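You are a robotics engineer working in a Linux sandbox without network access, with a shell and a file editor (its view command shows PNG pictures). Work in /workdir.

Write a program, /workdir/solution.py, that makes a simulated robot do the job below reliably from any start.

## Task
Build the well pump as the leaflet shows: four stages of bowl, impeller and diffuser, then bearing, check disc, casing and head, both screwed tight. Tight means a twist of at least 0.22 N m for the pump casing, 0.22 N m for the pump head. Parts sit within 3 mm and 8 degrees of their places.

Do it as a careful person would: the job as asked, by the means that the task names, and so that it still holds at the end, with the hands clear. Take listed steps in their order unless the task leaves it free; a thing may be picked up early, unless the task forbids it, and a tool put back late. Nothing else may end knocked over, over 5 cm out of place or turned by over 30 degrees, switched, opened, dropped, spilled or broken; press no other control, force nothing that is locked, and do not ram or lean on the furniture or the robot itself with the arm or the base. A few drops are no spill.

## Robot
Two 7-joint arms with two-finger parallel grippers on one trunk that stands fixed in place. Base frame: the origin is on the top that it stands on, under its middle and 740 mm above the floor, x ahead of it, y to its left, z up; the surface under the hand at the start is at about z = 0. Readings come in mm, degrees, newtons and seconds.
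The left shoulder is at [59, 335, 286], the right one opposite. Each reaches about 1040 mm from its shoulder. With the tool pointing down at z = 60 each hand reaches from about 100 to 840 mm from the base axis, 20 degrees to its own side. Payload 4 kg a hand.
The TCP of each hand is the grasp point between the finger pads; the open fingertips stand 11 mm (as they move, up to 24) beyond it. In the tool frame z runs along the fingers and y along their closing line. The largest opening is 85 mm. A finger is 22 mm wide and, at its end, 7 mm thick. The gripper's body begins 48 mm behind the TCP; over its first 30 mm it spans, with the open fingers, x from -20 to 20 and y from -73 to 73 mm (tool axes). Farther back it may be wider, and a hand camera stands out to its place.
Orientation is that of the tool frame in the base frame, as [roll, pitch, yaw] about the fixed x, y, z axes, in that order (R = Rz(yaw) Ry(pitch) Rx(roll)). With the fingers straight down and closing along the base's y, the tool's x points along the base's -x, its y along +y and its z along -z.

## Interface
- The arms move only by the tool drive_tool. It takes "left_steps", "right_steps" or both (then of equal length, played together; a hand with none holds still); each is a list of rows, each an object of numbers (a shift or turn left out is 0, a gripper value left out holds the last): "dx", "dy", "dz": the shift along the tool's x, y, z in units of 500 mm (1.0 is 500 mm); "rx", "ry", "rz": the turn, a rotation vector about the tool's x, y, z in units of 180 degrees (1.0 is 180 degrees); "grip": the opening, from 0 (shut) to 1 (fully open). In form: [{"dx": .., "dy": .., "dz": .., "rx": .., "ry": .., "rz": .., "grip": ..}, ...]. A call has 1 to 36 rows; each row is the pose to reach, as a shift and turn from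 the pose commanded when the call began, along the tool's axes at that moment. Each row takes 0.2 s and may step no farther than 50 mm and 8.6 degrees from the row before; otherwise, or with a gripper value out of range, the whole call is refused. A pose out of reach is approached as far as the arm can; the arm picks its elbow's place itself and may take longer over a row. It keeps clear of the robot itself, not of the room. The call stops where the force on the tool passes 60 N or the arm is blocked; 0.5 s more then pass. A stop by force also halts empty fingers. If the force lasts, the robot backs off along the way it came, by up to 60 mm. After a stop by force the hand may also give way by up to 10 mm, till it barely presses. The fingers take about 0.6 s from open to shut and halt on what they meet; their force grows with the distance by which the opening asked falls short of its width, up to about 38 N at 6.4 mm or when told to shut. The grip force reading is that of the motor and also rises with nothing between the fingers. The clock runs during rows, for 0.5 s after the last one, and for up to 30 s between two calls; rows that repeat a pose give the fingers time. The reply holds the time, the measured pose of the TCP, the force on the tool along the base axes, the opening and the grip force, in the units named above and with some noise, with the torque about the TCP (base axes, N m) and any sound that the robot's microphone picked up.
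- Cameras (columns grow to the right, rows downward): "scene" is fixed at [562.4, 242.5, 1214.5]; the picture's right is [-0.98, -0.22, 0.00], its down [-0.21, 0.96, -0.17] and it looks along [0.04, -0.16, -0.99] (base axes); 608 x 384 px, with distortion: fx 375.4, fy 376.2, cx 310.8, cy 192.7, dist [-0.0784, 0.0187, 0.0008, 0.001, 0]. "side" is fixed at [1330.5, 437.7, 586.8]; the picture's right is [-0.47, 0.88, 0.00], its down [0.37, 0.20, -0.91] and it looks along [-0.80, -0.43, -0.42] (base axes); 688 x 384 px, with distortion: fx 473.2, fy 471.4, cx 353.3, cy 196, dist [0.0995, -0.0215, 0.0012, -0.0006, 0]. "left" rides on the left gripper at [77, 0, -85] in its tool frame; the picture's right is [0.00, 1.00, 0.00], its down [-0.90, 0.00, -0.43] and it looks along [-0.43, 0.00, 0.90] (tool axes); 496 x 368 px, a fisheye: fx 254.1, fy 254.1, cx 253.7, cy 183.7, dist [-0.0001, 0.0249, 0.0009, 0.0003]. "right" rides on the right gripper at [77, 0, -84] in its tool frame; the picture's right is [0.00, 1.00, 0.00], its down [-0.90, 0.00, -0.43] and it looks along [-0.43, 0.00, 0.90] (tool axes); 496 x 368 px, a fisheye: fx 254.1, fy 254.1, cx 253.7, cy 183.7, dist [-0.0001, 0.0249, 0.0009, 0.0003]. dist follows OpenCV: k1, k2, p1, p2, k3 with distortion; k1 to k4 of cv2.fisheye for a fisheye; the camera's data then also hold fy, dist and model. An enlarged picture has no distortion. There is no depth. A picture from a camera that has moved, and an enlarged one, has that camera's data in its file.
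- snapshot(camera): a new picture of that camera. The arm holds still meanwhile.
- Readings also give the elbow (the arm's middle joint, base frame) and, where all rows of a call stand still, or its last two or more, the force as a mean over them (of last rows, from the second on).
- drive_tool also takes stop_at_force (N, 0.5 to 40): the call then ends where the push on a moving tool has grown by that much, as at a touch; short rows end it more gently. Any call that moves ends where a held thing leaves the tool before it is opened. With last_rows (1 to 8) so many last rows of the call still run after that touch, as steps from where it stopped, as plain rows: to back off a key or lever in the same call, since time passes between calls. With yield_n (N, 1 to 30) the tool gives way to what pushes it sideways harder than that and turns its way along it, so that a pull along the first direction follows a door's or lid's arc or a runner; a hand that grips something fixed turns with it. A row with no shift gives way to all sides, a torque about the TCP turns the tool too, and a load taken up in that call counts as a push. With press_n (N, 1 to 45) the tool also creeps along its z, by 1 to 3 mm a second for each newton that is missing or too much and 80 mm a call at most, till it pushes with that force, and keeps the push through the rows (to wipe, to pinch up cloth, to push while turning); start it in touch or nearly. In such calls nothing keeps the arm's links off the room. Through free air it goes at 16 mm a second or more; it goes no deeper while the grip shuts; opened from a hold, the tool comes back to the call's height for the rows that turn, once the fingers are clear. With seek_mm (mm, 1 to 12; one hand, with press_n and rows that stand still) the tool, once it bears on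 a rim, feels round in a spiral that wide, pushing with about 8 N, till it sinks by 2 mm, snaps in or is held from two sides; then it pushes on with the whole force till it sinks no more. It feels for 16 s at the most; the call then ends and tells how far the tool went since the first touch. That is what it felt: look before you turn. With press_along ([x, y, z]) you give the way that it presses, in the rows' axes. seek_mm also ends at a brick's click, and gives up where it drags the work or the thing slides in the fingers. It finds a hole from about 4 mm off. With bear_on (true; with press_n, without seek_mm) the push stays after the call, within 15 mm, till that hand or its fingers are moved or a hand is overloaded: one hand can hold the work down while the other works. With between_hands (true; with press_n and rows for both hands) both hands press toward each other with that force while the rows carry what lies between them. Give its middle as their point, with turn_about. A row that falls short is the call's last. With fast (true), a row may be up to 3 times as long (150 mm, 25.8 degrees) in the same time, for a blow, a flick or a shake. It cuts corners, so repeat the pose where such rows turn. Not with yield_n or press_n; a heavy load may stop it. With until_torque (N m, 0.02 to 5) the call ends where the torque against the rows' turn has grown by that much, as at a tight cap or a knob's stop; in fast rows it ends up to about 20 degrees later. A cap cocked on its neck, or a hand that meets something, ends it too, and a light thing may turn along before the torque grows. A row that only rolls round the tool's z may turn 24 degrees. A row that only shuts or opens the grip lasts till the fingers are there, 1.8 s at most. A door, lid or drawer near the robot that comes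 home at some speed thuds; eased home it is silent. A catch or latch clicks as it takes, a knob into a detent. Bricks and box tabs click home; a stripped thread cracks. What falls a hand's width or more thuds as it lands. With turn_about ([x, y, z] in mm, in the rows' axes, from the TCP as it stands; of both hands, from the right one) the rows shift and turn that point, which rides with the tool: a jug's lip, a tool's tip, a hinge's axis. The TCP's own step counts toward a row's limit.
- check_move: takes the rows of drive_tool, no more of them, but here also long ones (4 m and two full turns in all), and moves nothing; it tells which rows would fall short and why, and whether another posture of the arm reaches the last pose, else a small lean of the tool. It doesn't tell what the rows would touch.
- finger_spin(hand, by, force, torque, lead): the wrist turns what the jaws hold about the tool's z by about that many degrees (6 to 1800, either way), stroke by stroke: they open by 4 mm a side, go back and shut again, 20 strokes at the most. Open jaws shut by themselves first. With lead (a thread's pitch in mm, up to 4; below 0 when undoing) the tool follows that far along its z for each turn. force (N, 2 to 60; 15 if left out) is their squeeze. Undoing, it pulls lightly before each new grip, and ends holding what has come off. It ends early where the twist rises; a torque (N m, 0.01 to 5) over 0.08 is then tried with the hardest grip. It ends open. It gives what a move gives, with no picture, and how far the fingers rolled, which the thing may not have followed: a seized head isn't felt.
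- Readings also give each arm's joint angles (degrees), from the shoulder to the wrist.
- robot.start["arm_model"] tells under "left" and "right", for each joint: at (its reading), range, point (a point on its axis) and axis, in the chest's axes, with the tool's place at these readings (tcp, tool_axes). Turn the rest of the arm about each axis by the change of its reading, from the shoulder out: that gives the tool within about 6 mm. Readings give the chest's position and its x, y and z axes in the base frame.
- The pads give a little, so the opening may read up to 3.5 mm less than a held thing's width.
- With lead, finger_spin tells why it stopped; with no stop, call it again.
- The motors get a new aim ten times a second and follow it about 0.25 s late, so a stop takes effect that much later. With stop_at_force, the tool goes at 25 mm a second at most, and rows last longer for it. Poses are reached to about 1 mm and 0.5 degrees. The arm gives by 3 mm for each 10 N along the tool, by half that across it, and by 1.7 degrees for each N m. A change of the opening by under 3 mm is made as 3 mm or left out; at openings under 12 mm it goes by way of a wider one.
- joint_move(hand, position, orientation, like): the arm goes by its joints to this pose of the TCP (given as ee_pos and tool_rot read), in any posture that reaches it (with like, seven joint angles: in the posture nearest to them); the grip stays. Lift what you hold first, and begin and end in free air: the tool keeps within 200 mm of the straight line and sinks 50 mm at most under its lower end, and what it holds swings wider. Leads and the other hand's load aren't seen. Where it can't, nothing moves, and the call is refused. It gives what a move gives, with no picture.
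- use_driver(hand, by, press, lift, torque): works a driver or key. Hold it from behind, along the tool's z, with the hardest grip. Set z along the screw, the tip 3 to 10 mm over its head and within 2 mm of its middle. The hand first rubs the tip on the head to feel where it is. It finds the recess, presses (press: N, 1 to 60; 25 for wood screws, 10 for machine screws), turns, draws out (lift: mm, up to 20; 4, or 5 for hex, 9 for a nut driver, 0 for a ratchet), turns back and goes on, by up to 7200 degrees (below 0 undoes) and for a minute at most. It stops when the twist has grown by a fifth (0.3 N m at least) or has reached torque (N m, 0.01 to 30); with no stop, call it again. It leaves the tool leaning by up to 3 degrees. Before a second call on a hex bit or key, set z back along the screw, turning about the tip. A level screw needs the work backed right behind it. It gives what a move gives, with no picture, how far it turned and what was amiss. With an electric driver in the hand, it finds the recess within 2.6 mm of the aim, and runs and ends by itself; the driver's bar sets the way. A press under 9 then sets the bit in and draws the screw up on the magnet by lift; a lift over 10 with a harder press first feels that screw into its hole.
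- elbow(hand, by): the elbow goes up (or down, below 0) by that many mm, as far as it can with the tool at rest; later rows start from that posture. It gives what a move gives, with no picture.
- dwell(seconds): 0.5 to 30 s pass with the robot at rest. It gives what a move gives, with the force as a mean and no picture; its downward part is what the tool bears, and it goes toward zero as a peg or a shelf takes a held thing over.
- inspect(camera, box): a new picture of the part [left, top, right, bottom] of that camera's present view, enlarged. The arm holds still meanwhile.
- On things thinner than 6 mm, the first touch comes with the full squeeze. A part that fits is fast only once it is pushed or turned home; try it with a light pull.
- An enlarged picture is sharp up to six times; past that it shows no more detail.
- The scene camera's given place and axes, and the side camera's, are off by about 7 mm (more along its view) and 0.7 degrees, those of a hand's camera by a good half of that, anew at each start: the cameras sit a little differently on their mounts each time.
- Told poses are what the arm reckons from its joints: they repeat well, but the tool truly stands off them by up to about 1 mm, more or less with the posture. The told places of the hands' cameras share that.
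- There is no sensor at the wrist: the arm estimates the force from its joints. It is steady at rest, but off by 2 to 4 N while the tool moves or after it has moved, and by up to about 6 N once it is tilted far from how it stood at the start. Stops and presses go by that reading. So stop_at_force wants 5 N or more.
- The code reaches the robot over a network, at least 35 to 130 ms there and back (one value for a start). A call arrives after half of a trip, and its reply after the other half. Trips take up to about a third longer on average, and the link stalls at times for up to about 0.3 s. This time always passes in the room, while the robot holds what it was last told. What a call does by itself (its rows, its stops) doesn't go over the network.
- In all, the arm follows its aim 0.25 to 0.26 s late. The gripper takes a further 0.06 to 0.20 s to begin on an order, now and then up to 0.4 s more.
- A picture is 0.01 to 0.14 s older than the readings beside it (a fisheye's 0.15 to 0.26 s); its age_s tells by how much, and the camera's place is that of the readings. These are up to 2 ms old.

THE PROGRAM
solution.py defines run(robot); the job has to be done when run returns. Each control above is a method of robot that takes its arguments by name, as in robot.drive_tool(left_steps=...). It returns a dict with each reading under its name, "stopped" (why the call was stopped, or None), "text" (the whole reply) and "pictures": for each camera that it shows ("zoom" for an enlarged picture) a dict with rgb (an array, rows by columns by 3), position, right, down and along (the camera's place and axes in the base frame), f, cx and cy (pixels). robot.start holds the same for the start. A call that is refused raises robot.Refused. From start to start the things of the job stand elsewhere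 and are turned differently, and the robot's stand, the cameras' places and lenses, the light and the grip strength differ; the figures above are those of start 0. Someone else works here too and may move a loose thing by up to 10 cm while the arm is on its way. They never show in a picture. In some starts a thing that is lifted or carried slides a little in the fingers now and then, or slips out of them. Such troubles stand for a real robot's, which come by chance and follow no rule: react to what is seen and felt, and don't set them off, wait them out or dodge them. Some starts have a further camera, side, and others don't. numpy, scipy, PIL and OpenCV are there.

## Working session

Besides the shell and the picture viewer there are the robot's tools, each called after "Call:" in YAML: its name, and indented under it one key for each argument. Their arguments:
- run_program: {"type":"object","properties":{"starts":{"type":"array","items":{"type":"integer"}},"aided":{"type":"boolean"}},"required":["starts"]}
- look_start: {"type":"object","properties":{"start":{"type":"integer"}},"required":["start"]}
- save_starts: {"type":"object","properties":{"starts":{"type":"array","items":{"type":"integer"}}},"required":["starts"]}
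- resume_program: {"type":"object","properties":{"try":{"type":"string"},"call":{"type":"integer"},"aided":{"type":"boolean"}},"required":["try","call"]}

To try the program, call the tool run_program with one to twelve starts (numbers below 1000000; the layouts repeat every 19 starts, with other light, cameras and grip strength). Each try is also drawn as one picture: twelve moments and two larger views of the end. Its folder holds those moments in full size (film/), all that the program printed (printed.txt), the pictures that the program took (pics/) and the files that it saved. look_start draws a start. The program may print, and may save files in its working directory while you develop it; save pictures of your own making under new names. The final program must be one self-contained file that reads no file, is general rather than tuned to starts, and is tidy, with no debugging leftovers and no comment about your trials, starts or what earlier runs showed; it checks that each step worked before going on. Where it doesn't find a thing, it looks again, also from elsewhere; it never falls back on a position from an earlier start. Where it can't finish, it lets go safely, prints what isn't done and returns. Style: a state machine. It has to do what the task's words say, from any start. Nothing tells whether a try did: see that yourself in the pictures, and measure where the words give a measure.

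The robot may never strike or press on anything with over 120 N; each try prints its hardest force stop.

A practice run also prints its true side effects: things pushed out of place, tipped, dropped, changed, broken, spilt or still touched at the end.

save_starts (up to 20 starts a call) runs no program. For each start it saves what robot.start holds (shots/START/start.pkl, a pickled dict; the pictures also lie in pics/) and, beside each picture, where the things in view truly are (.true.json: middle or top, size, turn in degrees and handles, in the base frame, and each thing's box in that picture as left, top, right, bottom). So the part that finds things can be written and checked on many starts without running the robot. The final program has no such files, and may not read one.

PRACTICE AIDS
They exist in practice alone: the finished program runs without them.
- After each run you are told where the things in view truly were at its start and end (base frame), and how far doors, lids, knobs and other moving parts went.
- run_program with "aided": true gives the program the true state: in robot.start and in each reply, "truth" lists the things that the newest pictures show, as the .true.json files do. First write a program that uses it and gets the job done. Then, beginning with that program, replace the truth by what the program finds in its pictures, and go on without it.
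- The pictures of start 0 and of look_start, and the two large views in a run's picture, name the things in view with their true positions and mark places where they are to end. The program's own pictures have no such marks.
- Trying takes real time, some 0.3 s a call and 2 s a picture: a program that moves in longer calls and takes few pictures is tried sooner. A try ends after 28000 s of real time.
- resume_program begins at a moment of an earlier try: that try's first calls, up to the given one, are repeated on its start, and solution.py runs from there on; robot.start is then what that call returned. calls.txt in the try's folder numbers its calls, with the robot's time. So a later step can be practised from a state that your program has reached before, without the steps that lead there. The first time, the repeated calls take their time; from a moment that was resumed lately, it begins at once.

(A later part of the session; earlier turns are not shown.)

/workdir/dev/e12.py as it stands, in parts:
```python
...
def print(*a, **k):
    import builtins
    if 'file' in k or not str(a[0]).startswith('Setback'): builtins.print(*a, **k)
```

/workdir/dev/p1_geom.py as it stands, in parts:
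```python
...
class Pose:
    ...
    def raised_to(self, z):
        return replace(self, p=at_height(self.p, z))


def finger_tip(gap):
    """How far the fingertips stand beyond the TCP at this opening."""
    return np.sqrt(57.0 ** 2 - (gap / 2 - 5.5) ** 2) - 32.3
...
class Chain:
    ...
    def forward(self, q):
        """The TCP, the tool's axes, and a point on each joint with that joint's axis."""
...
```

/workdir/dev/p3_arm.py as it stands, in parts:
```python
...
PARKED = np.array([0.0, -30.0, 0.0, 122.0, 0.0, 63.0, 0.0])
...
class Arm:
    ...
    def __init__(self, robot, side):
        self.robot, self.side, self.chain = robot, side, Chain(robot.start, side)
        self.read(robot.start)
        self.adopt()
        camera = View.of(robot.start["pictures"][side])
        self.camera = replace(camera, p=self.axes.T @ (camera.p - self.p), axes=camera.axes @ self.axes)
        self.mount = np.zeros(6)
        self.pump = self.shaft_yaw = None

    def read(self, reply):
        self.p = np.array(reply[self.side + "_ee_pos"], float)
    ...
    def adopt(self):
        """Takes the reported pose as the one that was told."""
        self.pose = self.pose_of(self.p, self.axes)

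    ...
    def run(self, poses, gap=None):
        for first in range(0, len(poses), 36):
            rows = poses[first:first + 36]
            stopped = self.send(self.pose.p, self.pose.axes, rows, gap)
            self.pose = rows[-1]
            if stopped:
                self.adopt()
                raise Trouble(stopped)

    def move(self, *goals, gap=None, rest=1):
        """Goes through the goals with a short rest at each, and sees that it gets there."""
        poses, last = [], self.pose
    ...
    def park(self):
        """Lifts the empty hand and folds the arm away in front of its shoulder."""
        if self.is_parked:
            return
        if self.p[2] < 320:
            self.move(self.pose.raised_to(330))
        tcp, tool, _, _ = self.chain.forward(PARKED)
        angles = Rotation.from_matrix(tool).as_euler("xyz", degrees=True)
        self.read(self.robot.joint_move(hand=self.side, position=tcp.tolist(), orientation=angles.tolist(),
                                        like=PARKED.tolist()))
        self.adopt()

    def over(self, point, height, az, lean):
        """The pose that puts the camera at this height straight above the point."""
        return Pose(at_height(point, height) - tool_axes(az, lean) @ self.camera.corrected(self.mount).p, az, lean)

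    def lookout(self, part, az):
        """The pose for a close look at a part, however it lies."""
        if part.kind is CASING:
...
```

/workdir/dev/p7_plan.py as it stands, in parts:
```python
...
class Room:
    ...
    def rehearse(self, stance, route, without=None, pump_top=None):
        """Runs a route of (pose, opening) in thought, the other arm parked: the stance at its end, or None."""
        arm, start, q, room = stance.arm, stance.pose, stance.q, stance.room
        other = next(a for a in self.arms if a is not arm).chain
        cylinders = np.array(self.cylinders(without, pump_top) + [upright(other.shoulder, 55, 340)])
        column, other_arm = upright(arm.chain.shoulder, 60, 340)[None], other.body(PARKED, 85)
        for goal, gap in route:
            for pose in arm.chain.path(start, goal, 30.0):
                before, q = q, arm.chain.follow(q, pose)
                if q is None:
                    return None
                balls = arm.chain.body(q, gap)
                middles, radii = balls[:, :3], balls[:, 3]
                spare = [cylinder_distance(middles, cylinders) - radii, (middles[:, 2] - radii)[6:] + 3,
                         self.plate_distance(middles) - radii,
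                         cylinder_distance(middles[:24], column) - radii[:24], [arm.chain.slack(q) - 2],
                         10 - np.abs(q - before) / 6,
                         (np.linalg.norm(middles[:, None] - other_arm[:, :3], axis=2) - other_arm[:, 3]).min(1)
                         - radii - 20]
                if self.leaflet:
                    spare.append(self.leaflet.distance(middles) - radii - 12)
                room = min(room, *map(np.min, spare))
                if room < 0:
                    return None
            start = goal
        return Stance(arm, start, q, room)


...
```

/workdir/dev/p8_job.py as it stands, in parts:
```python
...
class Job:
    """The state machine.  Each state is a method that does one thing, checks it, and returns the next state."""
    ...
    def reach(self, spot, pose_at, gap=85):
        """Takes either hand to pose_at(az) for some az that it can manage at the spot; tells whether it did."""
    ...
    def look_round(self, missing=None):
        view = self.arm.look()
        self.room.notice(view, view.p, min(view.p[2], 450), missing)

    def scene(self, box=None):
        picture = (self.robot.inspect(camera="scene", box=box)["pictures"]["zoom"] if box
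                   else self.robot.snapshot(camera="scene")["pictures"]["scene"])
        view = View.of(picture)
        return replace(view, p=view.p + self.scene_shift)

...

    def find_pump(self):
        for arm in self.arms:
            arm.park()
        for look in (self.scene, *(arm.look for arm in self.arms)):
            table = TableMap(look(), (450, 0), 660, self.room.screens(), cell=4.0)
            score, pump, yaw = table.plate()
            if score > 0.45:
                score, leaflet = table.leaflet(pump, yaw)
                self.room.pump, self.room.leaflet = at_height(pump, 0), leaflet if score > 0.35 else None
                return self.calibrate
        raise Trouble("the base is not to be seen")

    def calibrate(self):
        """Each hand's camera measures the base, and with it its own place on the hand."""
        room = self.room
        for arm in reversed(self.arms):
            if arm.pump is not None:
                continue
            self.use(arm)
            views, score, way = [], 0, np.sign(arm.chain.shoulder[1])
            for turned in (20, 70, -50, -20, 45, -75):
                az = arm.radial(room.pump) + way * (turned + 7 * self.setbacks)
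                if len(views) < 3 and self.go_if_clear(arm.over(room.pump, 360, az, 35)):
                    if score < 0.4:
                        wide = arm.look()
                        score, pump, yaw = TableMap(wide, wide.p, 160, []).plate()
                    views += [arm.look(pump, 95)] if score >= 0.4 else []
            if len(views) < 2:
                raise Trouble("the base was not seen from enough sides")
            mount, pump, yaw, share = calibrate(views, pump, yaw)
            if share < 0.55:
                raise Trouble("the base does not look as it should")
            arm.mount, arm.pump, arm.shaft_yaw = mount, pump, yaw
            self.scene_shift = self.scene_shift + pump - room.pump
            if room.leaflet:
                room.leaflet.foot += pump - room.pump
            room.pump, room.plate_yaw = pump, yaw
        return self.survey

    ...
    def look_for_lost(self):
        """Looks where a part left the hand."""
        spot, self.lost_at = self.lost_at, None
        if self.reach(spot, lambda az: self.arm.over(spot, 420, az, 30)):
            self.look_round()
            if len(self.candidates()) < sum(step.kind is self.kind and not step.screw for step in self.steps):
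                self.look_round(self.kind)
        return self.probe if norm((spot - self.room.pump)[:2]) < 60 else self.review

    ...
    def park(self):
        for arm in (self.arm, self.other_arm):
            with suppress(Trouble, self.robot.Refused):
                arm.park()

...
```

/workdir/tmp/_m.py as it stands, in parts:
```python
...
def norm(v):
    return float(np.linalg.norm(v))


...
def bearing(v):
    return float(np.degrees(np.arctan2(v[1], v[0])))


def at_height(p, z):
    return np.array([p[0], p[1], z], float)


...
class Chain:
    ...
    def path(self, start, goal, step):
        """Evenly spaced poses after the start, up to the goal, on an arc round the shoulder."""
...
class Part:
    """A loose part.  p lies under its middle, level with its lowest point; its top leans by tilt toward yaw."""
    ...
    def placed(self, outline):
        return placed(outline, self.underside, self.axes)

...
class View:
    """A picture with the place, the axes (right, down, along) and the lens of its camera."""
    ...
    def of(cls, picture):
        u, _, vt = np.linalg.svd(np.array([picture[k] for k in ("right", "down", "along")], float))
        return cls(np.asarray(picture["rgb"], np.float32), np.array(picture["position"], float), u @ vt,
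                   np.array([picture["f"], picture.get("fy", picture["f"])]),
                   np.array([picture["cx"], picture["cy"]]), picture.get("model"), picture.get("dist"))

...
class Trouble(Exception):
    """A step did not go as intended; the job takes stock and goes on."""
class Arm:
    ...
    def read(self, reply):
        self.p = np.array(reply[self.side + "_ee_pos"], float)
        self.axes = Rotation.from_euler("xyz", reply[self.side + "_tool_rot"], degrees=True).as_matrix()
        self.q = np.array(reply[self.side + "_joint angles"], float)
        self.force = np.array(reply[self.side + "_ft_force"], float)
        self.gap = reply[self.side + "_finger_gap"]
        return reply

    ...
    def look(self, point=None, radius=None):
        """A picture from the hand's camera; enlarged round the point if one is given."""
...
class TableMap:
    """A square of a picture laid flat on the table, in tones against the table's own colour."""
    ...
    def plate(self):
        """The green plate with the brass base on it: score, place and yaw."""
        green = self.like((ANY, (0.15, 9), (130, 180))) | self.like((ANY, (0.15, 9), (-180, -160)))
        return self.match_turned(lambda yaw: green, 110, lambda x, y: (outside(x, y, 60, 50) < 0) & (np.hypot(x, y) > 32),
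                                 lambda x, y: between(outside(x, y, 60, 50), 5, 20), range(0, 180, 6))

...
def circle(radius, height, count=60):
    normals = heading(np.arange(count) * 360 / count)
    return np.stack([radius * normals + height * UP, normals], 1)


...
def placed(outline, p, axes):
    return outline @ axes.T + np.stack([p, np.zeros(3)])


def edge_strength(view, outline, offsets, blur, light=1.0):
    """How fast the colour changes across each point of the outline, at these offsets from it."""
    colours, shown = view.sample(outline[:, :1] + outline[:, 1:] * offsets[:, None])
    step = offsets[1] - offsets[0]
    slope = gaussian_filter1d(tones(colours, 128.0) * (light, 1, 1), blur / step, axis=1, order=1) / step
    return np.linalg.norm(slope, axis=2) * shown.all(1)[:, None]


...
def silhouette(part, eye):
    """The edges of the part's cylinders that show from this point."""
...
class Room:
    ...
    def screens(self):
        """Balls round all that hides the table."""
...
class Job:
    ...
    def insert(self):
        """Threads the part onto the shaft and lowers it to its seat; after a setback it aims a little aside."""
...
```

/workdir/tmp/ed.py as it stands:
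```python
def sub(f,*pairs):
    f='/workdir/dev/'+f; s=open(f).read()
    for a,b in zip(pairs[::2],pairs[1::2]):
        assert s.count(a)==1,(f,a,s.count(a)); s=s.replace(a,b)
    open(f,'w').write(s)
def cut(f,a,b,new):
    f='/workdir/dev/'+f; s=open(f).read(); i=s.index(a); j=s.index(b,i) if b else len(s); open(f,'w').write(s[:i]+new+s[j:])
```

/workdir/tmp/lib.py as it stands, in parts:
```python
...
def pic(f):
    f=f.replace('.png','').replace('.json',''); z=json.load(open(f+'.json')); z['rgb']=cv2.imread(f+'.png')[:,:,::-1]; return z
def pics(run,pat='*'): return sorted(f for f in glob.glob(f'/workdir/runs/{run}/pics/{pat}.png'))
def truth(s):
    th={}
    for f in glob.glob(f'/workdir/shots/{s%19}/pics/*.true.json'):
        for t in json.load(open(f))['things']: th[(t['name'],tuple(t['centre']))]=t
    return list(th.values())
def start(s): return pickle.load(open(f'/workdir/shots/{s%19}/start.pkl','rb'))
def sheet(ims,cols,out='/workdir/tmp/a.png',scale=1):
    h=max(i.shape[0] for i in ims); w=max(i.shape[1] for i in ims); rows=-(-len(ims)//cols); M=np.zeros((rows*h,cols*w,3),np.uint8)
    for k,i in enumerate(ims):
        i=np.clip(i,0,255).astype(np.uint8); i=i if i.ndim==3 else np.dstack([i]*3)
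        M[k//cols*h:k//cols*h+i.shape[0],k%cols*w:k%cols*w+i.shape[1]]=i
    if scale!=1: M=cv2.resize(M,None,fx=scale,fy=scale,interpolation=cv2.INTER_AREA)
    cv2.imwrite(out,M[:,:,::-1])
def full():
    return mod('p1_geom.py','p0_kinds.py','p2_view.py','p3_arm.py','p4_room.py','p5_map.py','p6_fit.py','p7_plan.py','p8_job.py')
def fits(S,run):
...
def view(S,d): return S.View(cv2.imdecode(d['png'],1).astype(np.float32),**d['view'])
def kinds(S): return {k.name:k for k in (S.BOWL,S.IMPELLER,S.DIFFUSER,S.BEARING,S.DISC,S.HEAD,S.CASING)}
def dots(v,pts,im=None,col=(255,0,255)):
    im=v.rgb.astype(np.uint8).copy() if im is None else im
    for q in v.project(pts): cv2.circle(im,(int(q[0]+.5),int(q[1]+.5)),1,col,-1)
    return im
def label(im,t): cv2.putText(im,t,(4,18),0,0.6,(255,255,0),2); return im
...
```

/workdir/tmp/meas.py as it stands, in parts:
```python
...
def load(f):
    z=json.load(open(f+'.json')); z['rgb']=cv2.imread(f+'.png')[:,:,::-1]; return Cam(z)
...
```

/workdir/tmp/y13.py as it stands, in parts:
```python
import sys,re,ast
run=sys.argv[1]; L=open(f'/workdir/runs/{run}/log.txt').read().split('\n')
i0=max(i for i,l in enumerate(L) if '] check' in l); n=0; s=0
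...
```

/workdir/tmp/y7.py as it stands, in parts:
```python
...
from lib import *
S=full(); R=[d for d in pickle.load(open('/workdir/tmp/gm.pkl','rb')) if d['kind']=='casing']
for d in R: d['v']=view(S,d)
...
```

```bash
cd /workdir && python3 - <<'E'
import sys; sys.path.insert(0,'/workdir/tmp')
from lib import *
for t in truth(3): print(t['name'],t['centre'])
E
grep -n -E "parts" runs/035_start41/log.txt | head -3; sed -n 1,20p runs/035_start41/log.txt | cut -c1-330; grep -n "pick\|posture" runs/035_start41/log.txt | sed -n 48,200p | cut -c1-140 | head -70
```

```text
pump bowl [227.0, -49.0, 7.0]
pump impeller [530.0, 36.0, 12.0]
pump diffuser [525.0, 161.0, 7.0]
pump bowl [222.0, 47.0, 7.0]
pump impeller [356.0, 141.0, 12.0]
pump diffuser [389.0, 260.0, 7.0]
pump bowl [252.0, 141.0, 7.0]
pump impeller [420.0, -26.0, 12.0]
pump diffuser [441.0, 407.0, 7.0]
pump bowl [220.0, 431.0, 7.0]
pump impeller [396.0, -211.0, 12.0]
pump diffuser [510.0, 285.0, 7.0]
top bearing [288.0, -320.0, 9.0]
check disc [467.0, 64.0, 13.0]
pump casing [633.0, -207.0, 28.0]
pump head [294.0, -209.0, 20.0]
15:[30 57s]    parts [('bowl', 221, 47), ('bowl', 219, 432), ('impe', 395, -212), ('bear', 290, -319), ('casi', 626, -236), ('bowl', 292, -198), ('bowl', 228, -44), ('impe', 526, 45), ('impe', 419, -15), ('impe', 358, 146), ('chec', 464, 73), ('diff', 442, 409), ('diff', 511, 286), ('diff', 525, 164), ('diff', 390, 262), ('bowl', 254, 140)]
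38:[61 101s]    parts [('bowl', 219, 432), ('impe', 395, -212), ('bear', 290, -319), ('casi', 624, -236), ('bowl', 292, -198), ('bowl', 222, 46), ('impe', 419, -14), ('impe', 526, 44), ('impe', 356, 147), ('chec', 465, 72), ('diff', 391, 261), ('diff', 441, 407), ('diff', 509, 287), ('diff', 525, 162), ('bowl', 254, 138)]
74:[121 192s]    parts [('bowl', 221, 47), ('bowl', 219, 432), ('impe', 358, 146), ('diff', 443, 409), ('diff', 509, 286), ('diff', 525, 164), ('diff', 391, 260), ('impe', 396, -211), ('impe', 526, 29), ('impe', 659, -75), ('chec', 465, 58), ('bear', 291, -318), ('casi', 623, -238), ('bowl', 292, -198)]
[0 0s] find_pump 0 bowl l [329.3 181.5 423. ] az -180 lean 0 gap 85.0
[3 16s] calibrate 0 bowl l [294.3 328.3 358.8] az -0 lean 25 gap 85.0
[10 31s]    share 0.91 views 3
[19 49s]    share 0.95 views 3
[19 49s]    cal ([2.2, 0.93, -3.39, 0.14, -0.36, 0.08], [345.85, 36.05, 0.0], np.float64(90.17)) ([-3.86, -1.24, -2.76, 0.24, 0.12, -0.02], [346.21, 35.11, 0.0], np.float64(90.08)) Leaflet(foot=array([597.9, 204.6,   0. ]), back=array([1., 0., 0.]), wall=array([1., 0., 0.]))
[19 49s] survey 0 bowl l [343.   48.7 246.9] az -66 lean 35 gap 85.0
[23 57s]    seen [('impe', 396, -208, 0.99), ('bear', 286, -321, 1.0), ('head', 293, -207, 0.98)]
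[24 57s]    seen [('impe', 396, -208, 1.0), ('impe', 422, -23, 0.98), ('impe', 358, 142, 0.98), ('chec', 468, 66, 1.0), ('head', 293, -207, 1.0), ('diff', 393, 258, 0.89), ('bowl', 251, 141, 0.82), ('bowl', 221, 47, 0.81), ('bowl', 225, -48, 0.75)]
[25 57s]    seen [('impe', 358, 142, 0.98), ('diff', 393, 258, 0.92), ('diff', 441, 406, 0.89), ('bowl', 251, 141, 0.85), ('bowl', 219, 432, 0.74)]
[26 57s]    seen [('impe', 396, -208, 0.95), ('casi', 631, -224, 0.53)]
[27 57s]    seen [('impe', 422, -23, 1.0), ('impe', 530, 36, 0.94), ('impe', 398, -206, 0.82), ('chec', 468, 66, 1.0), ('casi', 641, -200, 0.55), ('diff', 525, 162, 0.98), ('diff', 515, 284, 0.89), ('diff', 395, 258, 0.65)]
[28 57s]    seen [('diff', 525, 162, 1.0), ('diff', 513, 286, 0.94), ('diff', 445, 404, 0.83), ('diff', 397, 260, 0.72)]
[29 57s]    seen [('impe', 419, -32, 1.0), ('impe', 526, 28, 0.98), ('impe', 395, -212, 0.98), ('chec', 464, 56, 0.98), ('bear', 290, -319, 1.0), ('casi', 626, -236, 0.55), ('bowl', 292, -198, 0.72), ('bowl', 228, -44, 0.64)]
[30 57s]    seen [('impe', 526, 45, 0.99), ('impe', 419, -15, 0.98), ('impe', 358, 146, 0.97), ('chec', 464, 73, 1.0), ('diff', 442, 409, 1.0), ('diff', 511, 286, 1.0), ('diff', 525, 164, 1.0), ('diff', 390, 262, 1.0), ('bowl', 254, 140, 0.56)]
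[30 57s]    parts [('bowl', 221, 47), ('bowl', 219, 432), ('impe', 395, -212), ('bear', 290, -319), ('casi', 626, -236), ('bowl', 292, -198), ('bowl', 228, -44), ('impe', 526, 45), ('impe', 419, -15), ('impe', 358, 146), ('chec', 464, 73), ('diff', 442, 409), ('diff', 511, 286), ('diff', 525, 164), ('diff', 390, 262), ('bowl', 2
[30 57s] choose 0 bowl l [294.6 328.5 358.9] az 0 lean 25 gap 85.0
[30 57s]    pick left [ 292.4 -198.7    0. ] bowl az -36 lean 30 up 30 cpu 1.0
[30 57s] approach 0 bowl l [294.6 328.5 358.9] az 0 lean 25 gap 85.0
[35 70s]    seen [('impe', 417, -31, 1.0), ('impe', 393, -209, 0.99), ('bear', 289, -320, 1.0), ('head', 294, -207, 0.99)]
[35 70s] choose 0 bowl l [ 288.4 -197.3  120.3] az -36 lean 30 gap 85.0
340:[607 938s]    posture bowl [153.5 587.6   0. ] -> [144.6 598.8   0. ] yaw 0 tilt 180 score 0.42 [([345.0, 35.0, 70.0], -171.0, 0)]
342:[607 938s]    pick left [205.7 322.6   0. ] bowl az -138 lean 38 up 38 cpu 2.1
345:[613 950s]    posture bowl [205.7 322.6   0. ] -> [222.8 332.8   0. ] yaw 0 tilt 180 score 0.15 [([345.0, 35.0, 70.0], -171.0, 0)]
347:[613 950s]    pick left [205.7 322.6   0. ] bowl az -138 lean 38 up 38 cpu 0.0
351:[618 958s]    pick left [388.4 449.    0. ] bowl az 95 lean 30 up 30 cpu 2.6
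355:[623 970s]    pick left [388.4 449.    0. ] bowl az 95 lean 30 up 30 cpu 0.0
359:[628 979s]    pick left [527.6 159.    0. ] bowl az -20 lean 30 up 30 cpu 0.1
362:[634 986s]    posture bowl [527.6 159.    0. ] -> [516.  164.5   0. ] yaw 0 tilt 180 score 0.25 [([345.0, 35.0, 70.0], -171.0, 0)]
364:[634 986s]    pick right [136.  132.9   0. ] bowl az 96 lean 30 up 30 cpu 0.1
367:[642 1000s]    posture bowl [136.  132.9   0. ] -> [118.  139.3   0. ] yaw 0 tilt 180 score 0.21 [([345.0, 35.0, 70.0], -171.0, 0)]
369:[642 1000s]    pick right [136.  132.9   0. ] bowl az 96 lean 30 up 30 cpu 0.0
373:[647 1008s]    pick right [ 677.9 -137.     0. ] bowl az 32 lean 30 up 30 cpu 0.5
376:[653 1015s]    posture bowl [ 677.9 -137.     0. ] -> [ 662.5 -119.3    0. ] yaw 0 tilt 180 score 0.26 [([345.0, 35.0, 70.0], -171.0, 0)
378:[653 1015s]    pick right [ 276.4 -404.     0. ] bowl az -124 lean 30 up 30 cpu 0.9
381:[659 1027s]    posture bowl [ 276.4 -404.     0. ] -> [ 279.2 -388.6    0. ] yaw 0 tilt 180 score 0.24 [([10.0, -266.0, 7.0], -4.0, 0)]
383:[659 1027s]    pick right [ 276.4 -404.     0. ] bowl az -124 lean 30 up 30 cpu 0.0
387:[666 1044s]    pick left [489.9 484.7   0. ] bowl az 20 lean 30 up 30 cpu 0.1
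391:[671 1050s]    pick left [479.8 326.1   0. ] bowl az -61 lean 30 up 30 cpu 0.6
394:[674 1056s]    posture bowl [479.8 326.1   0. ] -> [495.1 308.2   0. ] yaw 0 tilt 180 score 0.18 [([345.0, 35.0, 70.0], -171.0, 0)]
396:[674 1056s]    pick left [479.8 326.1   0. ] bowl az -61 lean 30 up 30 cpu 0.0
400:[678 1064s]    pick left [309.3 300.4   0. ] bowl az -97 lean 30 up 30 cpu 1.3
404:[683 1073s]    pick left [233.  553.4   0. ] bowl az -68 lean 30 up 30 cpu 4.0
408:[688 1084s]    pick left [233.  553.4   0. ] bowl az -68 lean 30 up 30 cpu 0.0
412:[692 1097s]    pick left [233.  553.4   0. ] bowl az -68 lean 30 up 30 cpu 0.0
416:[699 1110s]    pick left [ 61.8 -89.    0. ] bowl az -210 lean 30 up 30 cpu 1.9
419:[704 1124s]    posture bowl [ 61.8 -89.    0. ] -> [ 43.7 -70.8   0. ] yaw 0 tilt 180 score 0.19 [([10.0, -266.0, 7.0], -4.0, 0)]
426:[711 1146s]    pick left [ 208.5 -127.9    0. ] bowl az -87 lean 30 up 30 cpu 0.4
429:[719 1157s]    posture bowl [ 208.5 -127.9    0. ] -> [ 191.  -115.2    0. ] yaw 0 tilt 180 score 0.32 [([345.0, 35.0, 70.0], -171.0, 0)
431:[719 1157s]    pick left [210.5  -7.4   0. ] bowl az -6 lean 15 up 15 cpu 1.7
446:[736 1177s]    pick left [ 292.6 -198.8    0. ] bowl az -36 lean 30 up 30 cpu 0.4
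450:[740 1188s]    pick left [ 292.6 -198.8    0. ] bowl az -36 lean 30 up 30 cpu 0.0
463:[751 1194s]    pick left [ 292.6 -198.8    0. ] bowl az -36 lean 30 up 30 cpu 0.5
467:[756 1207s]    pick left [ 292.6 -198.8    0. ] bowl az -36 lean 30 up 30 cpu 0.0
471:[761 1214s]    pick left [ 233.1 -197.6    0. ] bowl az -57 lean 30 up 30 cpu 0.1
474:[767 1221s]    posture bowl [ 233.1 -197.6    0. ] -> [ 247.  -202.6    0. ] yaw 0 tilt 180 score 0.40 [([10.0, -266.0, 7.0], -4.0, 0)]
476:[767 1221s]    pick left [419.9 332.5   0. ] bowl az -60 lean 30 up 30 cpu 0.4
480:[772 1232s]    pick left [419.9 332.5   0. ] bowl az -60 lean 30 up 30 cpu 0.0
484:[777 1238s]    pick left [ 98.7 -78.1   0. ] bowl az -190 lean 30 up 30 cpu 1.2
487:[780 1246s]    posture bowl [ 98.7 -78.1   0. ] -> [ 88.2 -60.    0. ] yaw 0 tilt 180 score 0.17 [([10.0, -266.0, 7.0], -4.0, 0)]
489:[780 1246s]    pick left [213.1 452.    0. ] bowl az -81 lean 30 up 30 cpu 1.0
492:[786 1258s]    posture bowl [213.1 452.    0. ] -> [195.1 467.9   0. ] yaw 0 tilt 180 score 0.36 [([345.0, 35.0, 70.0], -171.0, 0)]
494:[786 1258s]    pick left [213.1 452.    0. ] bowl az -81 lean 30 up 30 cpu 0.0
498:[793 1273s]    pick right [122.6 195.2   0. ] bowl az 98 lean 30 up 30 cpu 0.3
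501:[801 1286s]    posture bowl [122.6 195.2   0. ] -> [132.3 177.6   0. ] yaw 0 tilt 180 score 0.30 [([345.0, 35.0, 70.0], -171.0, 0)]
503:[801 1286s]    pick left [399.7 341.8   0. ] bowl az -73 lean 38 up 38 cpu 2.2
506:[809 1301s]    posture bowl [399.7 341.8   0. ] -> [416.9 359.    0. ] yaw 0 tilt 180 score 0.32 [([345.0, 35.0, 70.0], -171.0, 0)]
508:[809 1301s]    pick left [399.7 341.8   0. ] bowl az -73 lean 38 up 38 cpu 0.0
512:[811 1307s]    pick left [522.2 109.4   0. ] bowl az -41 lean 30 up 30 cpu 0.2
515:[817 1314s]    posture bowl [522.2 109.4   0. ] -> [504.7  92.3   0. ] yaw 0 tilt 180 score 0.20 [([345.0, 35.0, 70.0], -171.0, 0)]
517:[817 1314s]    pick right [92.5 59.2  0. ] bowl az 205 lean 30 up 30 cpu 1.2
521:[824 1332s]    pick right [92.5 59.2  0. ] bowl az 205 lean 30 up 30 cpu 0.0
525:[827 1340s]    pick right [92.5 59.2  0. ] bowl az 205 lean 30 up 30 cpu 0.0
529:[834 1351s]    pick left [406.2 487.3   0. ] bowl az -36 lean 30 up 30 cpu 0.4
532:[838 1356s]    posture bowl [406.2 487.3   0. ] -> [412.3 503.4   0. ] yaw 0 tilt 180 score 0.40 [([345.0, 35.0, 70.0], -171.0, 0)]
534:[838 1356s]    pick left [406.2 487.3   0. ] bowl az -36 lean 30 up 30 cpu 0.0
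538:[842 1363s]    pick left [497.3 116.8   0. ] bowl az -56 lean 30 up 30 cpu 0.4
542:[845 1369s]    pick left [103.8 536.4   0. ] bowl az -42 lean 30 up 30 cpu 4.8
545:[853 1388s]    posture bowl [103.8 536.4   0. ] -> [ 86.4 519.    0. ] yaw 0 tilt 180 score 0.27 [([345.0, 35.0, 70.0], -171.0, 0)]
547:[853 1388s]    pick left [103.8 536.4   0. ] bowl az -42 lean 30 up 30 cpu 0.0
551:[858 1403s]    pick right [ -8.9 157.1   0. ] bowl az 128 lean 30 up 30 cpu 2.9
554:[863 1411s]    posture bowl [ -8.9 157.1   0. ] -> [-27.4 175.2   0. ] yaw 0 tilt 180 score 0.37 [([345.0, 35.0, 70.0], -171.0, 0)]
556:[863 1411s]    pick right [117.6  92.9   0. ] bowl az 202 lean 30 up 30 cpu 0.5
560:[865 1418s]    pick right [117.6  92.9   0. ] bowl az 202 lean 30 up 30 cpu 0.0
564:[869 1430s]    pick right [299.3 -72.5   0. ] bowl az 122 lean 38 up 38 cpu 1.9
568:[874 1440s]    pick right [ 136.6 -279.3    0. ] bowl az 183 lean 46 up 46 cpu 3.2
583:[891 1467s]    pick left [ 292.2 -199.     0. ] bowl az -36 lean 30 up 30 cpu 0.4
587:[896 1479s]    pick left [ 292.2 -199.     0. ] bowl az -36 lean 30 up 30 cpu 0.0
600:[907 1485s]    pick left [ 292.2 -199.     0. ] bowl az -36 lean 30 up 30 cpu 0.3
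604:[912 1496s]    pick left [ 292.2 -199.     0. ] bowl az -36 lean 30 up 30 cpu 0.0
608:[917 1504s]    pick left [379.6 372.8   0. ] bowl az -67 lean 30 up 30 cpu 0.9
```

View /workdir/runs/035_start41/film.png

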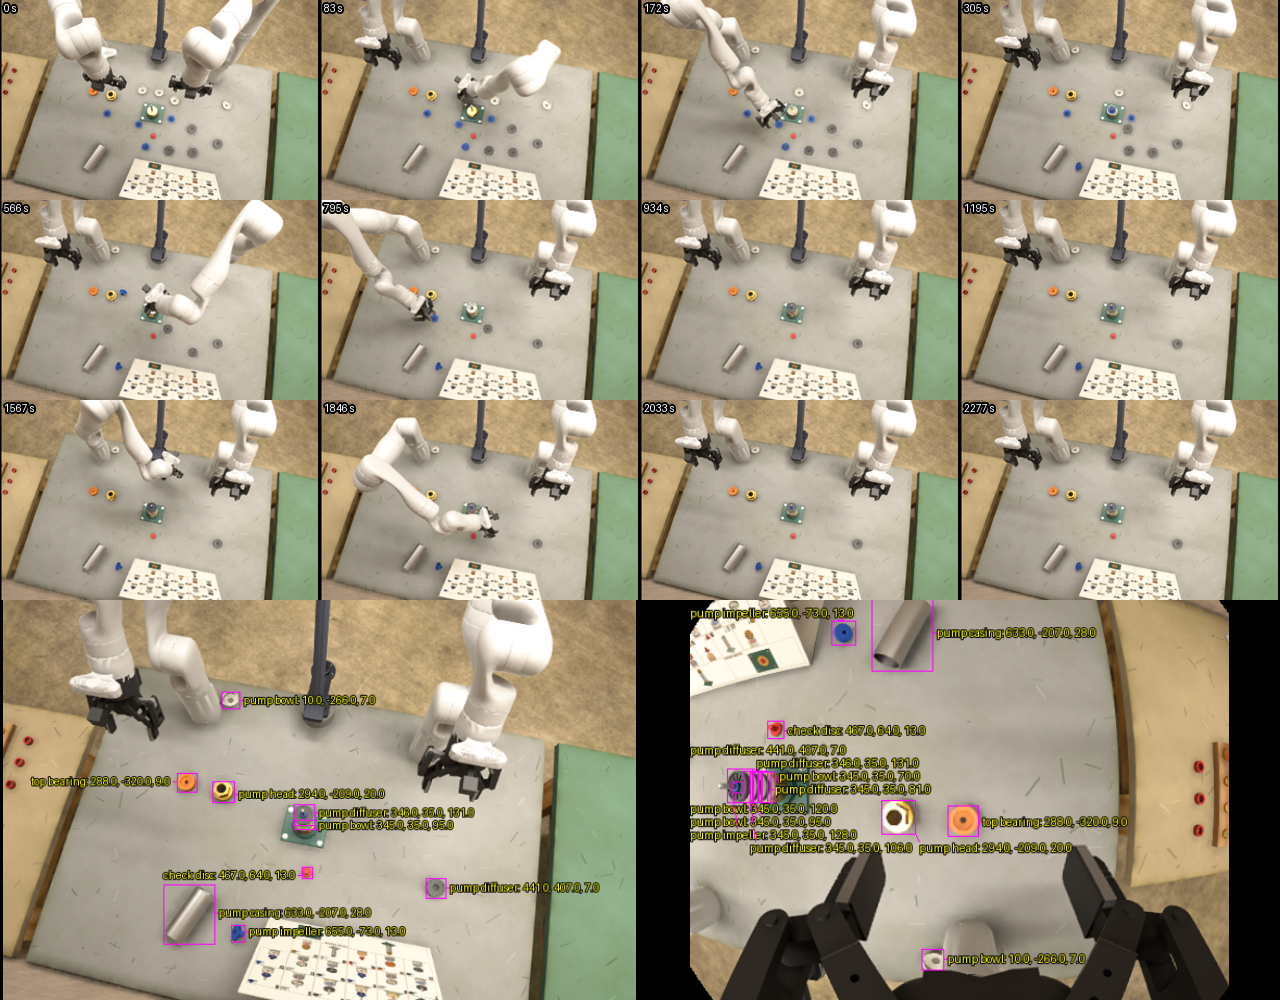

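```bash
cd /workdir && python3 - <<'E'
import sys; sys.path.insert(0,'/workdir/tmp')
from ed import *
cut('p8_job.py','    def find_pump(self):','    def calibrate(self):','''    def sight_pump(self, view):
        """The base and the leaflet as this view shows them: a list of at most one (score, leaflet, pump)."""
        table = TableMap(view, (450, 0), 660, self.room.screens(), cell=4.0)
        score, pump, yaw = table.plate()
        return [(*table.leaflet(pump, yaw), at_height(pump, 0))] if score > 0.45 else []

    def find_pump(self):
        """Looks for the base and the leaflet with three cameras, and trusts the view that the others bear out best."""
        sights = [sight for arm in self.arms for sight in self.sight_pump(arm.look())]
        for arm in self.arms:
            arm.park()
        sights += self.sight_pump(self.scene())
        if not sights:
            raise Trouble("the base is not to be seen")
        score, leaflet, pump = max(sights, key=lambda sight: sight[0] + sum(
            score for score, leaflet, _ in sights if norm(leaflet.foot - sight[1].foot) < 80))
        self.room.pump = sights[-1][2]
        if score > 0.35:
            self.room.leaflet = replace(leaflet, foot=leaflet.foot + self.room.pump - pump)
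        return self.calibrate

''')
E
cat > tmp/z3.py <<'E'
import sys,os; sys.path.insert(0,'/workdir/tmp')
from lib import *
S=full()
class R: pass
for run in sorted(glob.glob('/workdir/runs/03[45]_*')):
    run=os.path.basename(run); s=int(run.split('start')[1]); r=R(); r.start=start(s); 
    P=pics(run); j=S.Job(r); L=open(f'/workdir/runs/{run}/log.txt').read()
    import re
    z=json.load(open([f for f in P if '000_left' in f][0].replace('.png','.json')))
    o=[]; sights=[]
    for cam in ('left','right'):
        f=[f for f in P if '000_'+cam in f][0]; v=S.View.of(pic(f))
        for a in j.arms: a.q=S.PARKED
        sights+=j.sight_pump(v)
    sights+=j.sight_pump(S.View.of(pic([f for f in P if 'scene' in f and '/000_' not in f][0])))
    print(s,' | '.join(f'{sc:.2f} {(L.foot-p)[0]:4.0f} {(L.foot-p)[1]:4.0f} {S.bearing(L.back):4.0f}' for sc,L,p in sights))
E
python3 tmp/z3.py
```

```text
20 0.74  250  166    3 | 0.78  254  162    3
21 0.78  284  198   -0 | 0.76  285  203   -0
22 0.66  250  174   -0 | 0.72  262  187   -0 | 0.74  252  178   -0
23 0.77  270  197   -3 | 0.65  272  219   -3 | 0.79  270  198   -3
24 0.69  247  151    6 | 0.71  246  160    6 | 0.74  231  161    6
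25 0.66  279  201   -0 | 0.62  275  228   -0 | 0.76  273  205   -0
26 0.73  290  127    3 | 0.71  286  142    3 | 0.77  289  129    3
27 0.77  254  233   -6 | 0.79  270  230   -6
28 0.72  254  238   -6 | 0.74  254  256   -6 | 0.75  249  243   -6
29 0.62  271  254   -3 | 0.74  274  277   -6 | 0.72  271  263   -3
30 0.76  269  194    3 | 0.81  272  202    3
32 0.69  255  199   -3 | 0.76  254  216   -3 | 0.82  257  206   -3
38 0.46  237 -289  -90 | 0.74  240 -278  -87 | 0.76  215 -280  -87
41 0.66  259  156    3 | 0.71  250  187   -0 | 0.73  252  169    3
50 0.71  255  134    3 | 0.78  261  149    3 | 0.79  257  146    3
52 0.62  263  266    3 | 0.72  263  279    3 | 0.74  260  276    3
53 0.77  228  216   -0 | 0.72  225  241   -0 | 0.76  230  226   -0
54 0.58   58  319   90 | 0.76  261 -259  -84 | 0.80  237 -269  -84
55 0.56  188 -264  -96 | 0.72  270 -262  -93 | 0.79  248 -268  -93
56 0.74  266  215   -0 | 0.74  266  235   -0 | 0.79  271  230   -0
```

```bash
cd /workdir && python3 - <<'E'
import sys; sys.path.insert(0,'/workdir/tmp')
from ed import *
cut('p3_arm.py','        if self.p[2] < 320:\n','    def over(','''        tcp, tool, _, _ = self.chain.forward(PARKED)
        angles = Rotation.from_matrix(tool).as_euler("xyz", degrees=True)
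        for height in (330, 360, 390):
            if self.p[2] < height - 10:
                self.move(self.pose.raised_to(height))
            with suppress(self.robot.Refused):
                self.read(self.robot.joint_move(hand=self.side, position=tcp.tolist(), orientation=angles.tolist(),
                                                like=PARKED.tolist()))
                return self.adopt()
        raise Trouble(f"the {self.side} arm cannot be folded away")

''')
sub('p3_arm.py','''        self.pump = self.shaft_yaw = None
''','''        self.pump = self.shaft_yaw = None
        self.dead_ends = []   # poses at which a free move was stopped or fell short
''','''            if stopped:
                self.adopt()
                raise Trouble(stopped)

    def move(''','''            if stopped:
                self.adopt()
                self.dead_ends += [] if "left the tool" in stopped else [self.pose]
                raise Trouble(stopped)

    def move(''','''            self.adopt()
            raise Trouble(f"the {self.side} hand fell short")
''','''            self.dead_ends.append(self.pose)
            self.adopt()
            raise Trouble(f"the {self.side} hand fell short")
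''')
sub('p1_geom.py','''        return replace(self, p=at_height(self.p, z))
''','''        return replace(self, p=at_height(self.p, z))

    def is_near(self, other):
        return norm(self.p - other.p) < 50 and abs(self.az - other.az) < 15
''')
sub('p7_plan.py','''        for goal, gap in route:
''','''        dead_ends = [end for end in arm.dead_ends if not end.is_near(arm.pose)]
        for goal, gap in route:
''','''                if q is None:
                    return None
''','''                if q is None or any(map(pose.is_near, dead_ends)):
                    return None
''')
sub('p8_job.py','''            if self.reach(spot, lambda az: self.arm.over(spot, 420, az, 30)):
                self.look_round(self.kind)
''','''            if spot[0] > 60 and self.reach(spot, lambda az: self.arm.over(spot, 420, az, 30)):
                self.look_round(self.kind)
''')
E
cat > tmp/z4.py <<'E'
import sys; sys.path.insert(0,'/workdir/tmp')
from lib import *
S=full(); K=kinds(S); D=pickle.load(open('/workdir/tmp/post.pkl','rb'))
from collections import Counter
print(Counter((d['kind'],d['t'] and round(d['t']['tilt']/10)*10) for d in D if d['truth']))
sel=[d for d in D if d['t'] and 30<d['t']['tilt']<150 and d['kind'] in('bowl','diffuser','bearing','head','check disc')]
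ims=[]
for d in sel[:24]:
    v=view(S,d); P=S.Part(K[d['kind']],*d['out'][:3]); im=dots(v,P.placed(S.silhouette(P,v.p))[:,0])
    ims.append(label(cv2.resize(im,(330,330)),f"{d['run'][9:]} {d['kind'][:4]} {d['out'][2]:.0f} {d['out'][3]:.2f} t{d['t']['tilt']}"))
print(len(sel)); sheet(ims,5)
E
python3 tmp/z4.py
```

```text
Counter({('bowl', 0): 115, ('impeller', 0): 113, ('diffuser', 0): 108, ('bowl', None): 55, ('casing', 90): 41, ('check disc', 0): 26, ('bearing', 0): 22, ('impeller', 120): 22, ('head', 0): 20, ('diffuser', None): 12, ('diffuser', 90): 11, ('impeller', 130): 7, ('bowl', 180): 5, ('diffuser', 180): 3, ('impeller', 180): 3, ('head', None): 2, ('bearing', 90): 2, ('casing', None): 2, ('bearing', None): 1, ('bowl', 170): 1, ('check disc', 70): 1})
14
```

View /workdir/tmp/a.png

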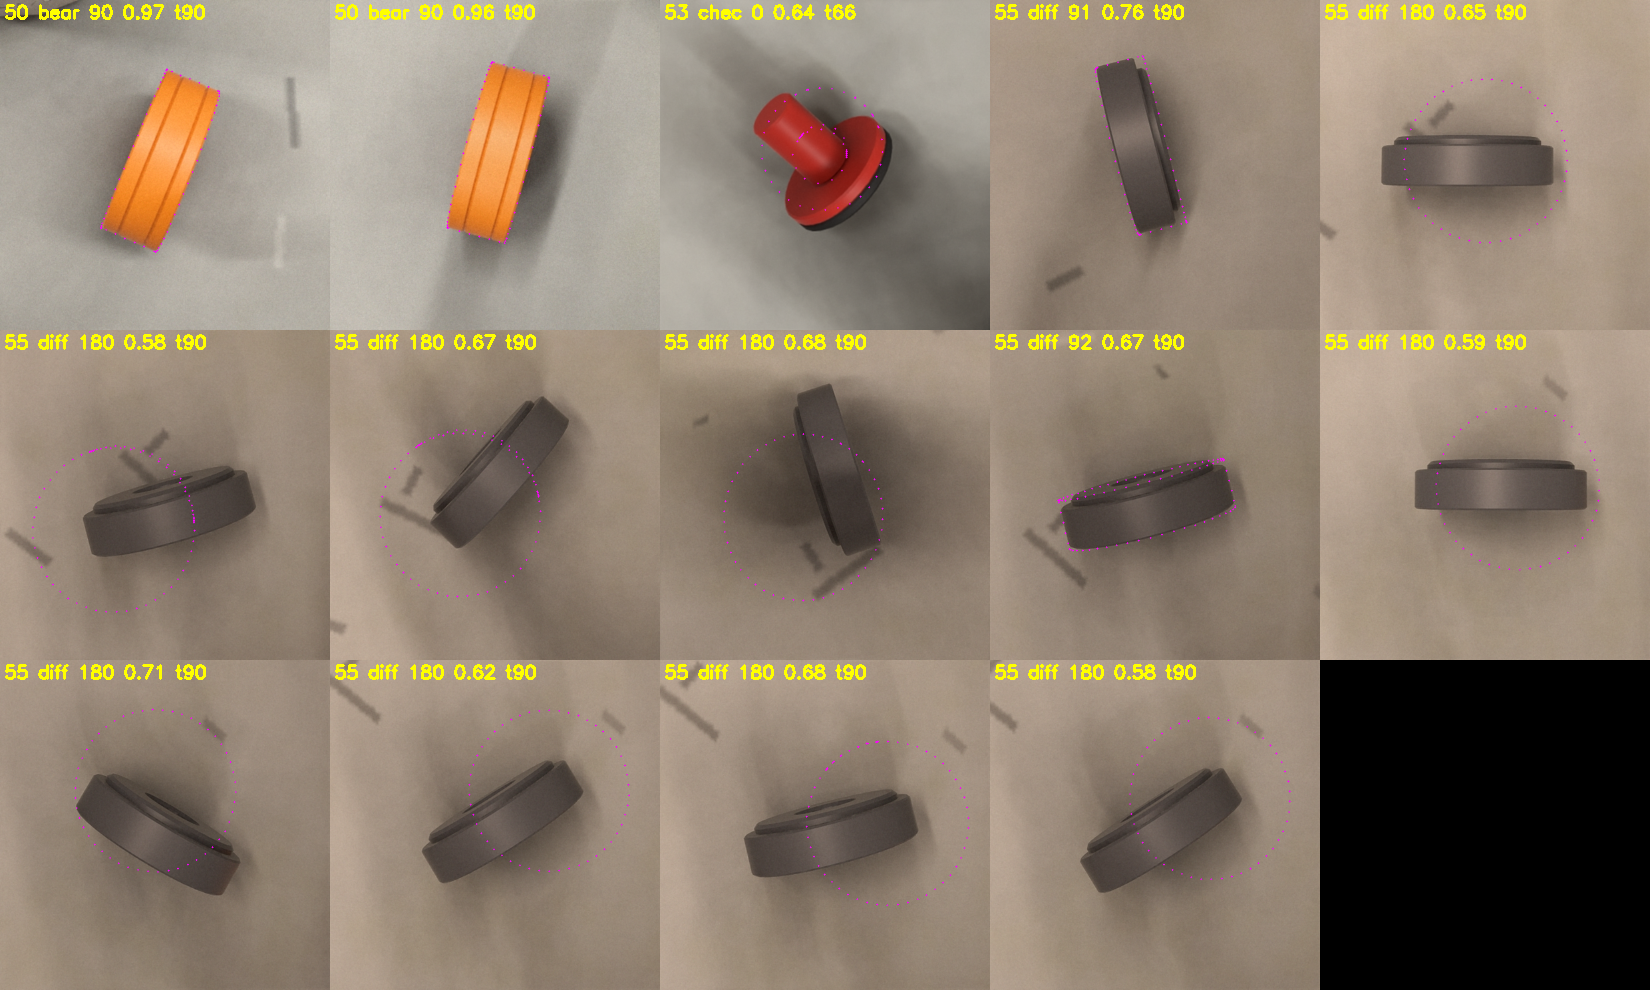

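```bash
cd /workdir && cat > tmp/z5.py <<'E'
import sys; sys.path.insert(0,'/workdir/tmp')
from lib import *
S=full(); K=kinds(S); D=pickle.load(open('/workdir/tmp/post.pkl','rb'))
from collections import defaultdict
R=defaultdict(list)
for d in D:
    if d['t'] and d['t']['tilt']==0 and d['out'][2]==0:
        k=K[d['kind']]; v=view(S,d); O=S.placed(np.vstack([S.circle(*e) for e in k.circles]),d['out'][0],np.eye(3))
        off=np.linspace(-.75,.75,61); st=S.edge_strength(v,O,off,0.2); far=S.edge_strength(v,O,off+4,0.2)
        R[d['run'],d['kind']].append((np.percentile(far,30),np.percentile(st.max(1),10),np.percentile(st.max(1),30),np.median(st.max(1))))
np.set_printoptions(precision=3)
for run in sorted({r for r,_ in R}):
    print(run,*[f'{k[:4]} {np.median(R[run,k],0)}' for k in ('bowl','diffuser','check disc','head') if (run,k) in R])
G=pickle.load(open('/workdir/tmp/gm.pkl','rb')); print(len(G),G[0].keys())
E
python3 tmp/z5.py; ls tmp/*.py | tr '\n' ' '; grep -l gm.pkl tmp/*.py
```

```text
031_start0 bowl [0.02  0.272 0.395 0.721] diff [0.027 0.298 0.444 0.62 ] chec [0.025 0.416 0.605 1.058]
031_start12 bowl [0.021 0.228 0.389 0.708] diff [0.035 0.317 0.464 0.648] chec [0.029 0.554 0.679 1.112] head [0.02  0.728 0.986 1.339]
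031_start14 bowl [0.026 0.306 0.524 0.825] diff [0.035 0.388 0.567 0.784] chec [0.018 0.506 0.648 1.2  ] head [0.009 0.961 1.092 1.411]
031_start15 bowl [0.02  0.267 0.492 0.825] diff [0.03  0.312 0.521 0.755] chec [0.014 0.66  0.755 1.119] head [0.011 0.685 0.875 1.359]
031_start16 bowl [0.015 0.199 0.359 0.708] diff [0.018 0.347 0.484 0.626] chec [0.018 0.442 0.545 1.088] head [0.01  0.043 0.933 2.197]
031_start17 bowl [0.022 0.252 0.402 0.759] diff [0.035 0.399 0.537 0.7  ] chec [0.036 0.416 0.572 1.24 ] head [0.028 0.529 0.698 0.808]
034_start20 bowl [0.024 0.171 0.343 0.749] diff [0.027 0.275 0.383 0.509] chec [0.03  0.381 0.518 1.133] head [0.01  0.643 0.866 1.02 ]
034_start21 bowl [0.016 0.267 0.461 0.814] diff [0.021 0.451 0.613 0.749] chec [0.018 0.421 0.553 1.134] head [0.016 0.751 1.039 1.549]
034_start22 bowl [0.015 0.242 0.381 0.658] diff [0.021 0.308 0.455 0.627] chec [0.015 0.466 0.525 0.964] head [0.01  0.711 0.954 1.184]
034_start23 bowl [0.014 0.281 0.419 0.775] diff [0.018 0.332 0.465 0.67 ] chec [0.017 0.5   0.568 1.01 ] head [0.011 0.769 0.866 1.133]
034_start24 bowl [0.018 0.318 0.478 0.725] diff [0.019 0.379 0.567 0.711] chec [0.018 0.503 0.636 0.965] head [0.011 0.715 1.066 1.285]
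034_start25 bowl [0.02  0.261 0.418 0.73 ] diff [0.028 0.311 0.425 0.591] chec [0.025 0.749 0.824 1.168] head [0.012 0.59  0.967 1.372]
034_start26 bowl [0.019 0.275 0.43  0.689] diff [0.026 0.3   0.436 0.573] chec [0.022 0.542 0.657 1.03 ] head [0.016 0.818 1.12  1.425]
034_start27 bowl [0.019 0.244 0.347 0.739] diff [0.03  0.367 0.533 0.696] chec [0.018 0.561 0.679 1.097] head [0.022 0.521 1.21  1.646]
034_start28 bowl [0.022 0.267 0.421 0.708] diff [0.027 0.337 0.458 0.585] chec [0.019 0.586 0.652 1.107] head [0.018 0.669 1.051 1.436]
034_start29 bowl [0.018 0.259 0.507 0.804] diff [0.025 0.332 0.465 0.613] chec [0.024 0.365 0.45  0.84 ] head [0.015 0.719 0.945 1.06 ]
034_start30 bowl [0.016 0.225 0.401 0.781] diff [0.026 0.293 0.451 0.633] chec [0.018 0.448 0.588 0.882] head [0.013 0.686 0.974 1.304]
034_start32 bowl [0.019 0.289 0.503 0.831] diff [0.029 0.319 0.497 0.707] chec [0.029 0.45  0.643 1.067] head [0.015 0.59  0.952 1.287]
035_start38 bowl [0.02  0.27  0.381 0.751] diff [0.031 0.349 0.473 0.678]
035_start41 bowl [0.013 0.177 0.329 0.604] diff [0.017 0.145 0.288 0.415]
035_start50 bowl [0.024 0.263 0.424 0.733] diff [0.039 0.277 0.401 0.566] chec [0.028 0.371 0.547 1.16 ]
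035_start52 bowl [0.023 0.279 0.517 0.832] diff [0.037 0.3   0.501 0.702] chec [0.029 0.525 0.624 1.015] head [0.016 0.746 0.884 1.066]
035_start53 bowl [0.016 0.264 0.458 0.787] diff [0.023 0.338 0.498 0.721] chec [0.015 0.506 0.84  1.029] head [0.011 0.677 0.909 1.188]
035_start54 bowl [0.015 0.202 0.389 0.715] diff [0.019 0.433 0.598 0.778]
035_start55 bowl [0.023 0.291 0.499 0.822] diff [0.031 0.416 0.588 0.782]
035_start56 bowl [0.019 0.245 0.419 0.754] diff [0.019 0.307 0.491 0.597]
474 dict_keys(['tag', 'call', 'state', 'view', 'png', 'truth', 'arm', 'kind', 'p0', 'axes0', 'out', 'args', 'run', 'true'])
tmp/_m.py tmp/ba.py tmp/cat.py tmp/ed.py tmp/lib.py tmp/maps.py tmp/meas.py tmp/mk.py tmp/mont.py tmp/sol_034.py tmp/t1.py tmp/t10.py tmp/t11.py tmp/t12.py tmp/t13.py tmp/t14.py tmp/t15.py tmp/t16.py tmp/t17.py tmp/t18.py tmp/t19.py tmp/t2.py tmp/t20.py tmp/t21.py tmp/t22.py tmp/t3.py tmp/t4.py tmp/t5.py tmp/t6.py tmp/t7.py tmp/t8.py tmp/t9.py tmp/tab.py tmp/v1.py tmp/v2.py tmp/v3.py tmp/v4.py tmp/v5.py tmp/v6.py tmp/v7.py tmp/v8.py tmp/v9.py tmp/w1.py tmp/w10.py tmp/w11.py tmp/w12.py tmp/w13.py tmp/w14.py tmp/w15.py tmp/w16.py tmp/w17.py tmp/w2.py tmp/w3.py tmp/w4.py tmp/w5.py tmp/w6.py tmp/w7.py tmp/w8.py tmp/w9.py tmp/y1.py tmp/y10.py tmp/y11.py tmp/y12.py tmp/y13.py tmp/y14.py tmp/y2.py tmp/y3.py tmp/y4.py tmp/y5.py tmp/y6.py tmp/y7.py tmp/y9.py tmp/z1.py tmp/z2.py tmp/z3.py tmp/z4.py tmp/z5.py tmp/z6.py tmp/y3.py
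tmp/y4.py
tmp/y5.py
tmp/y6.py
tmp/y7.py
tmp/z5.py
```

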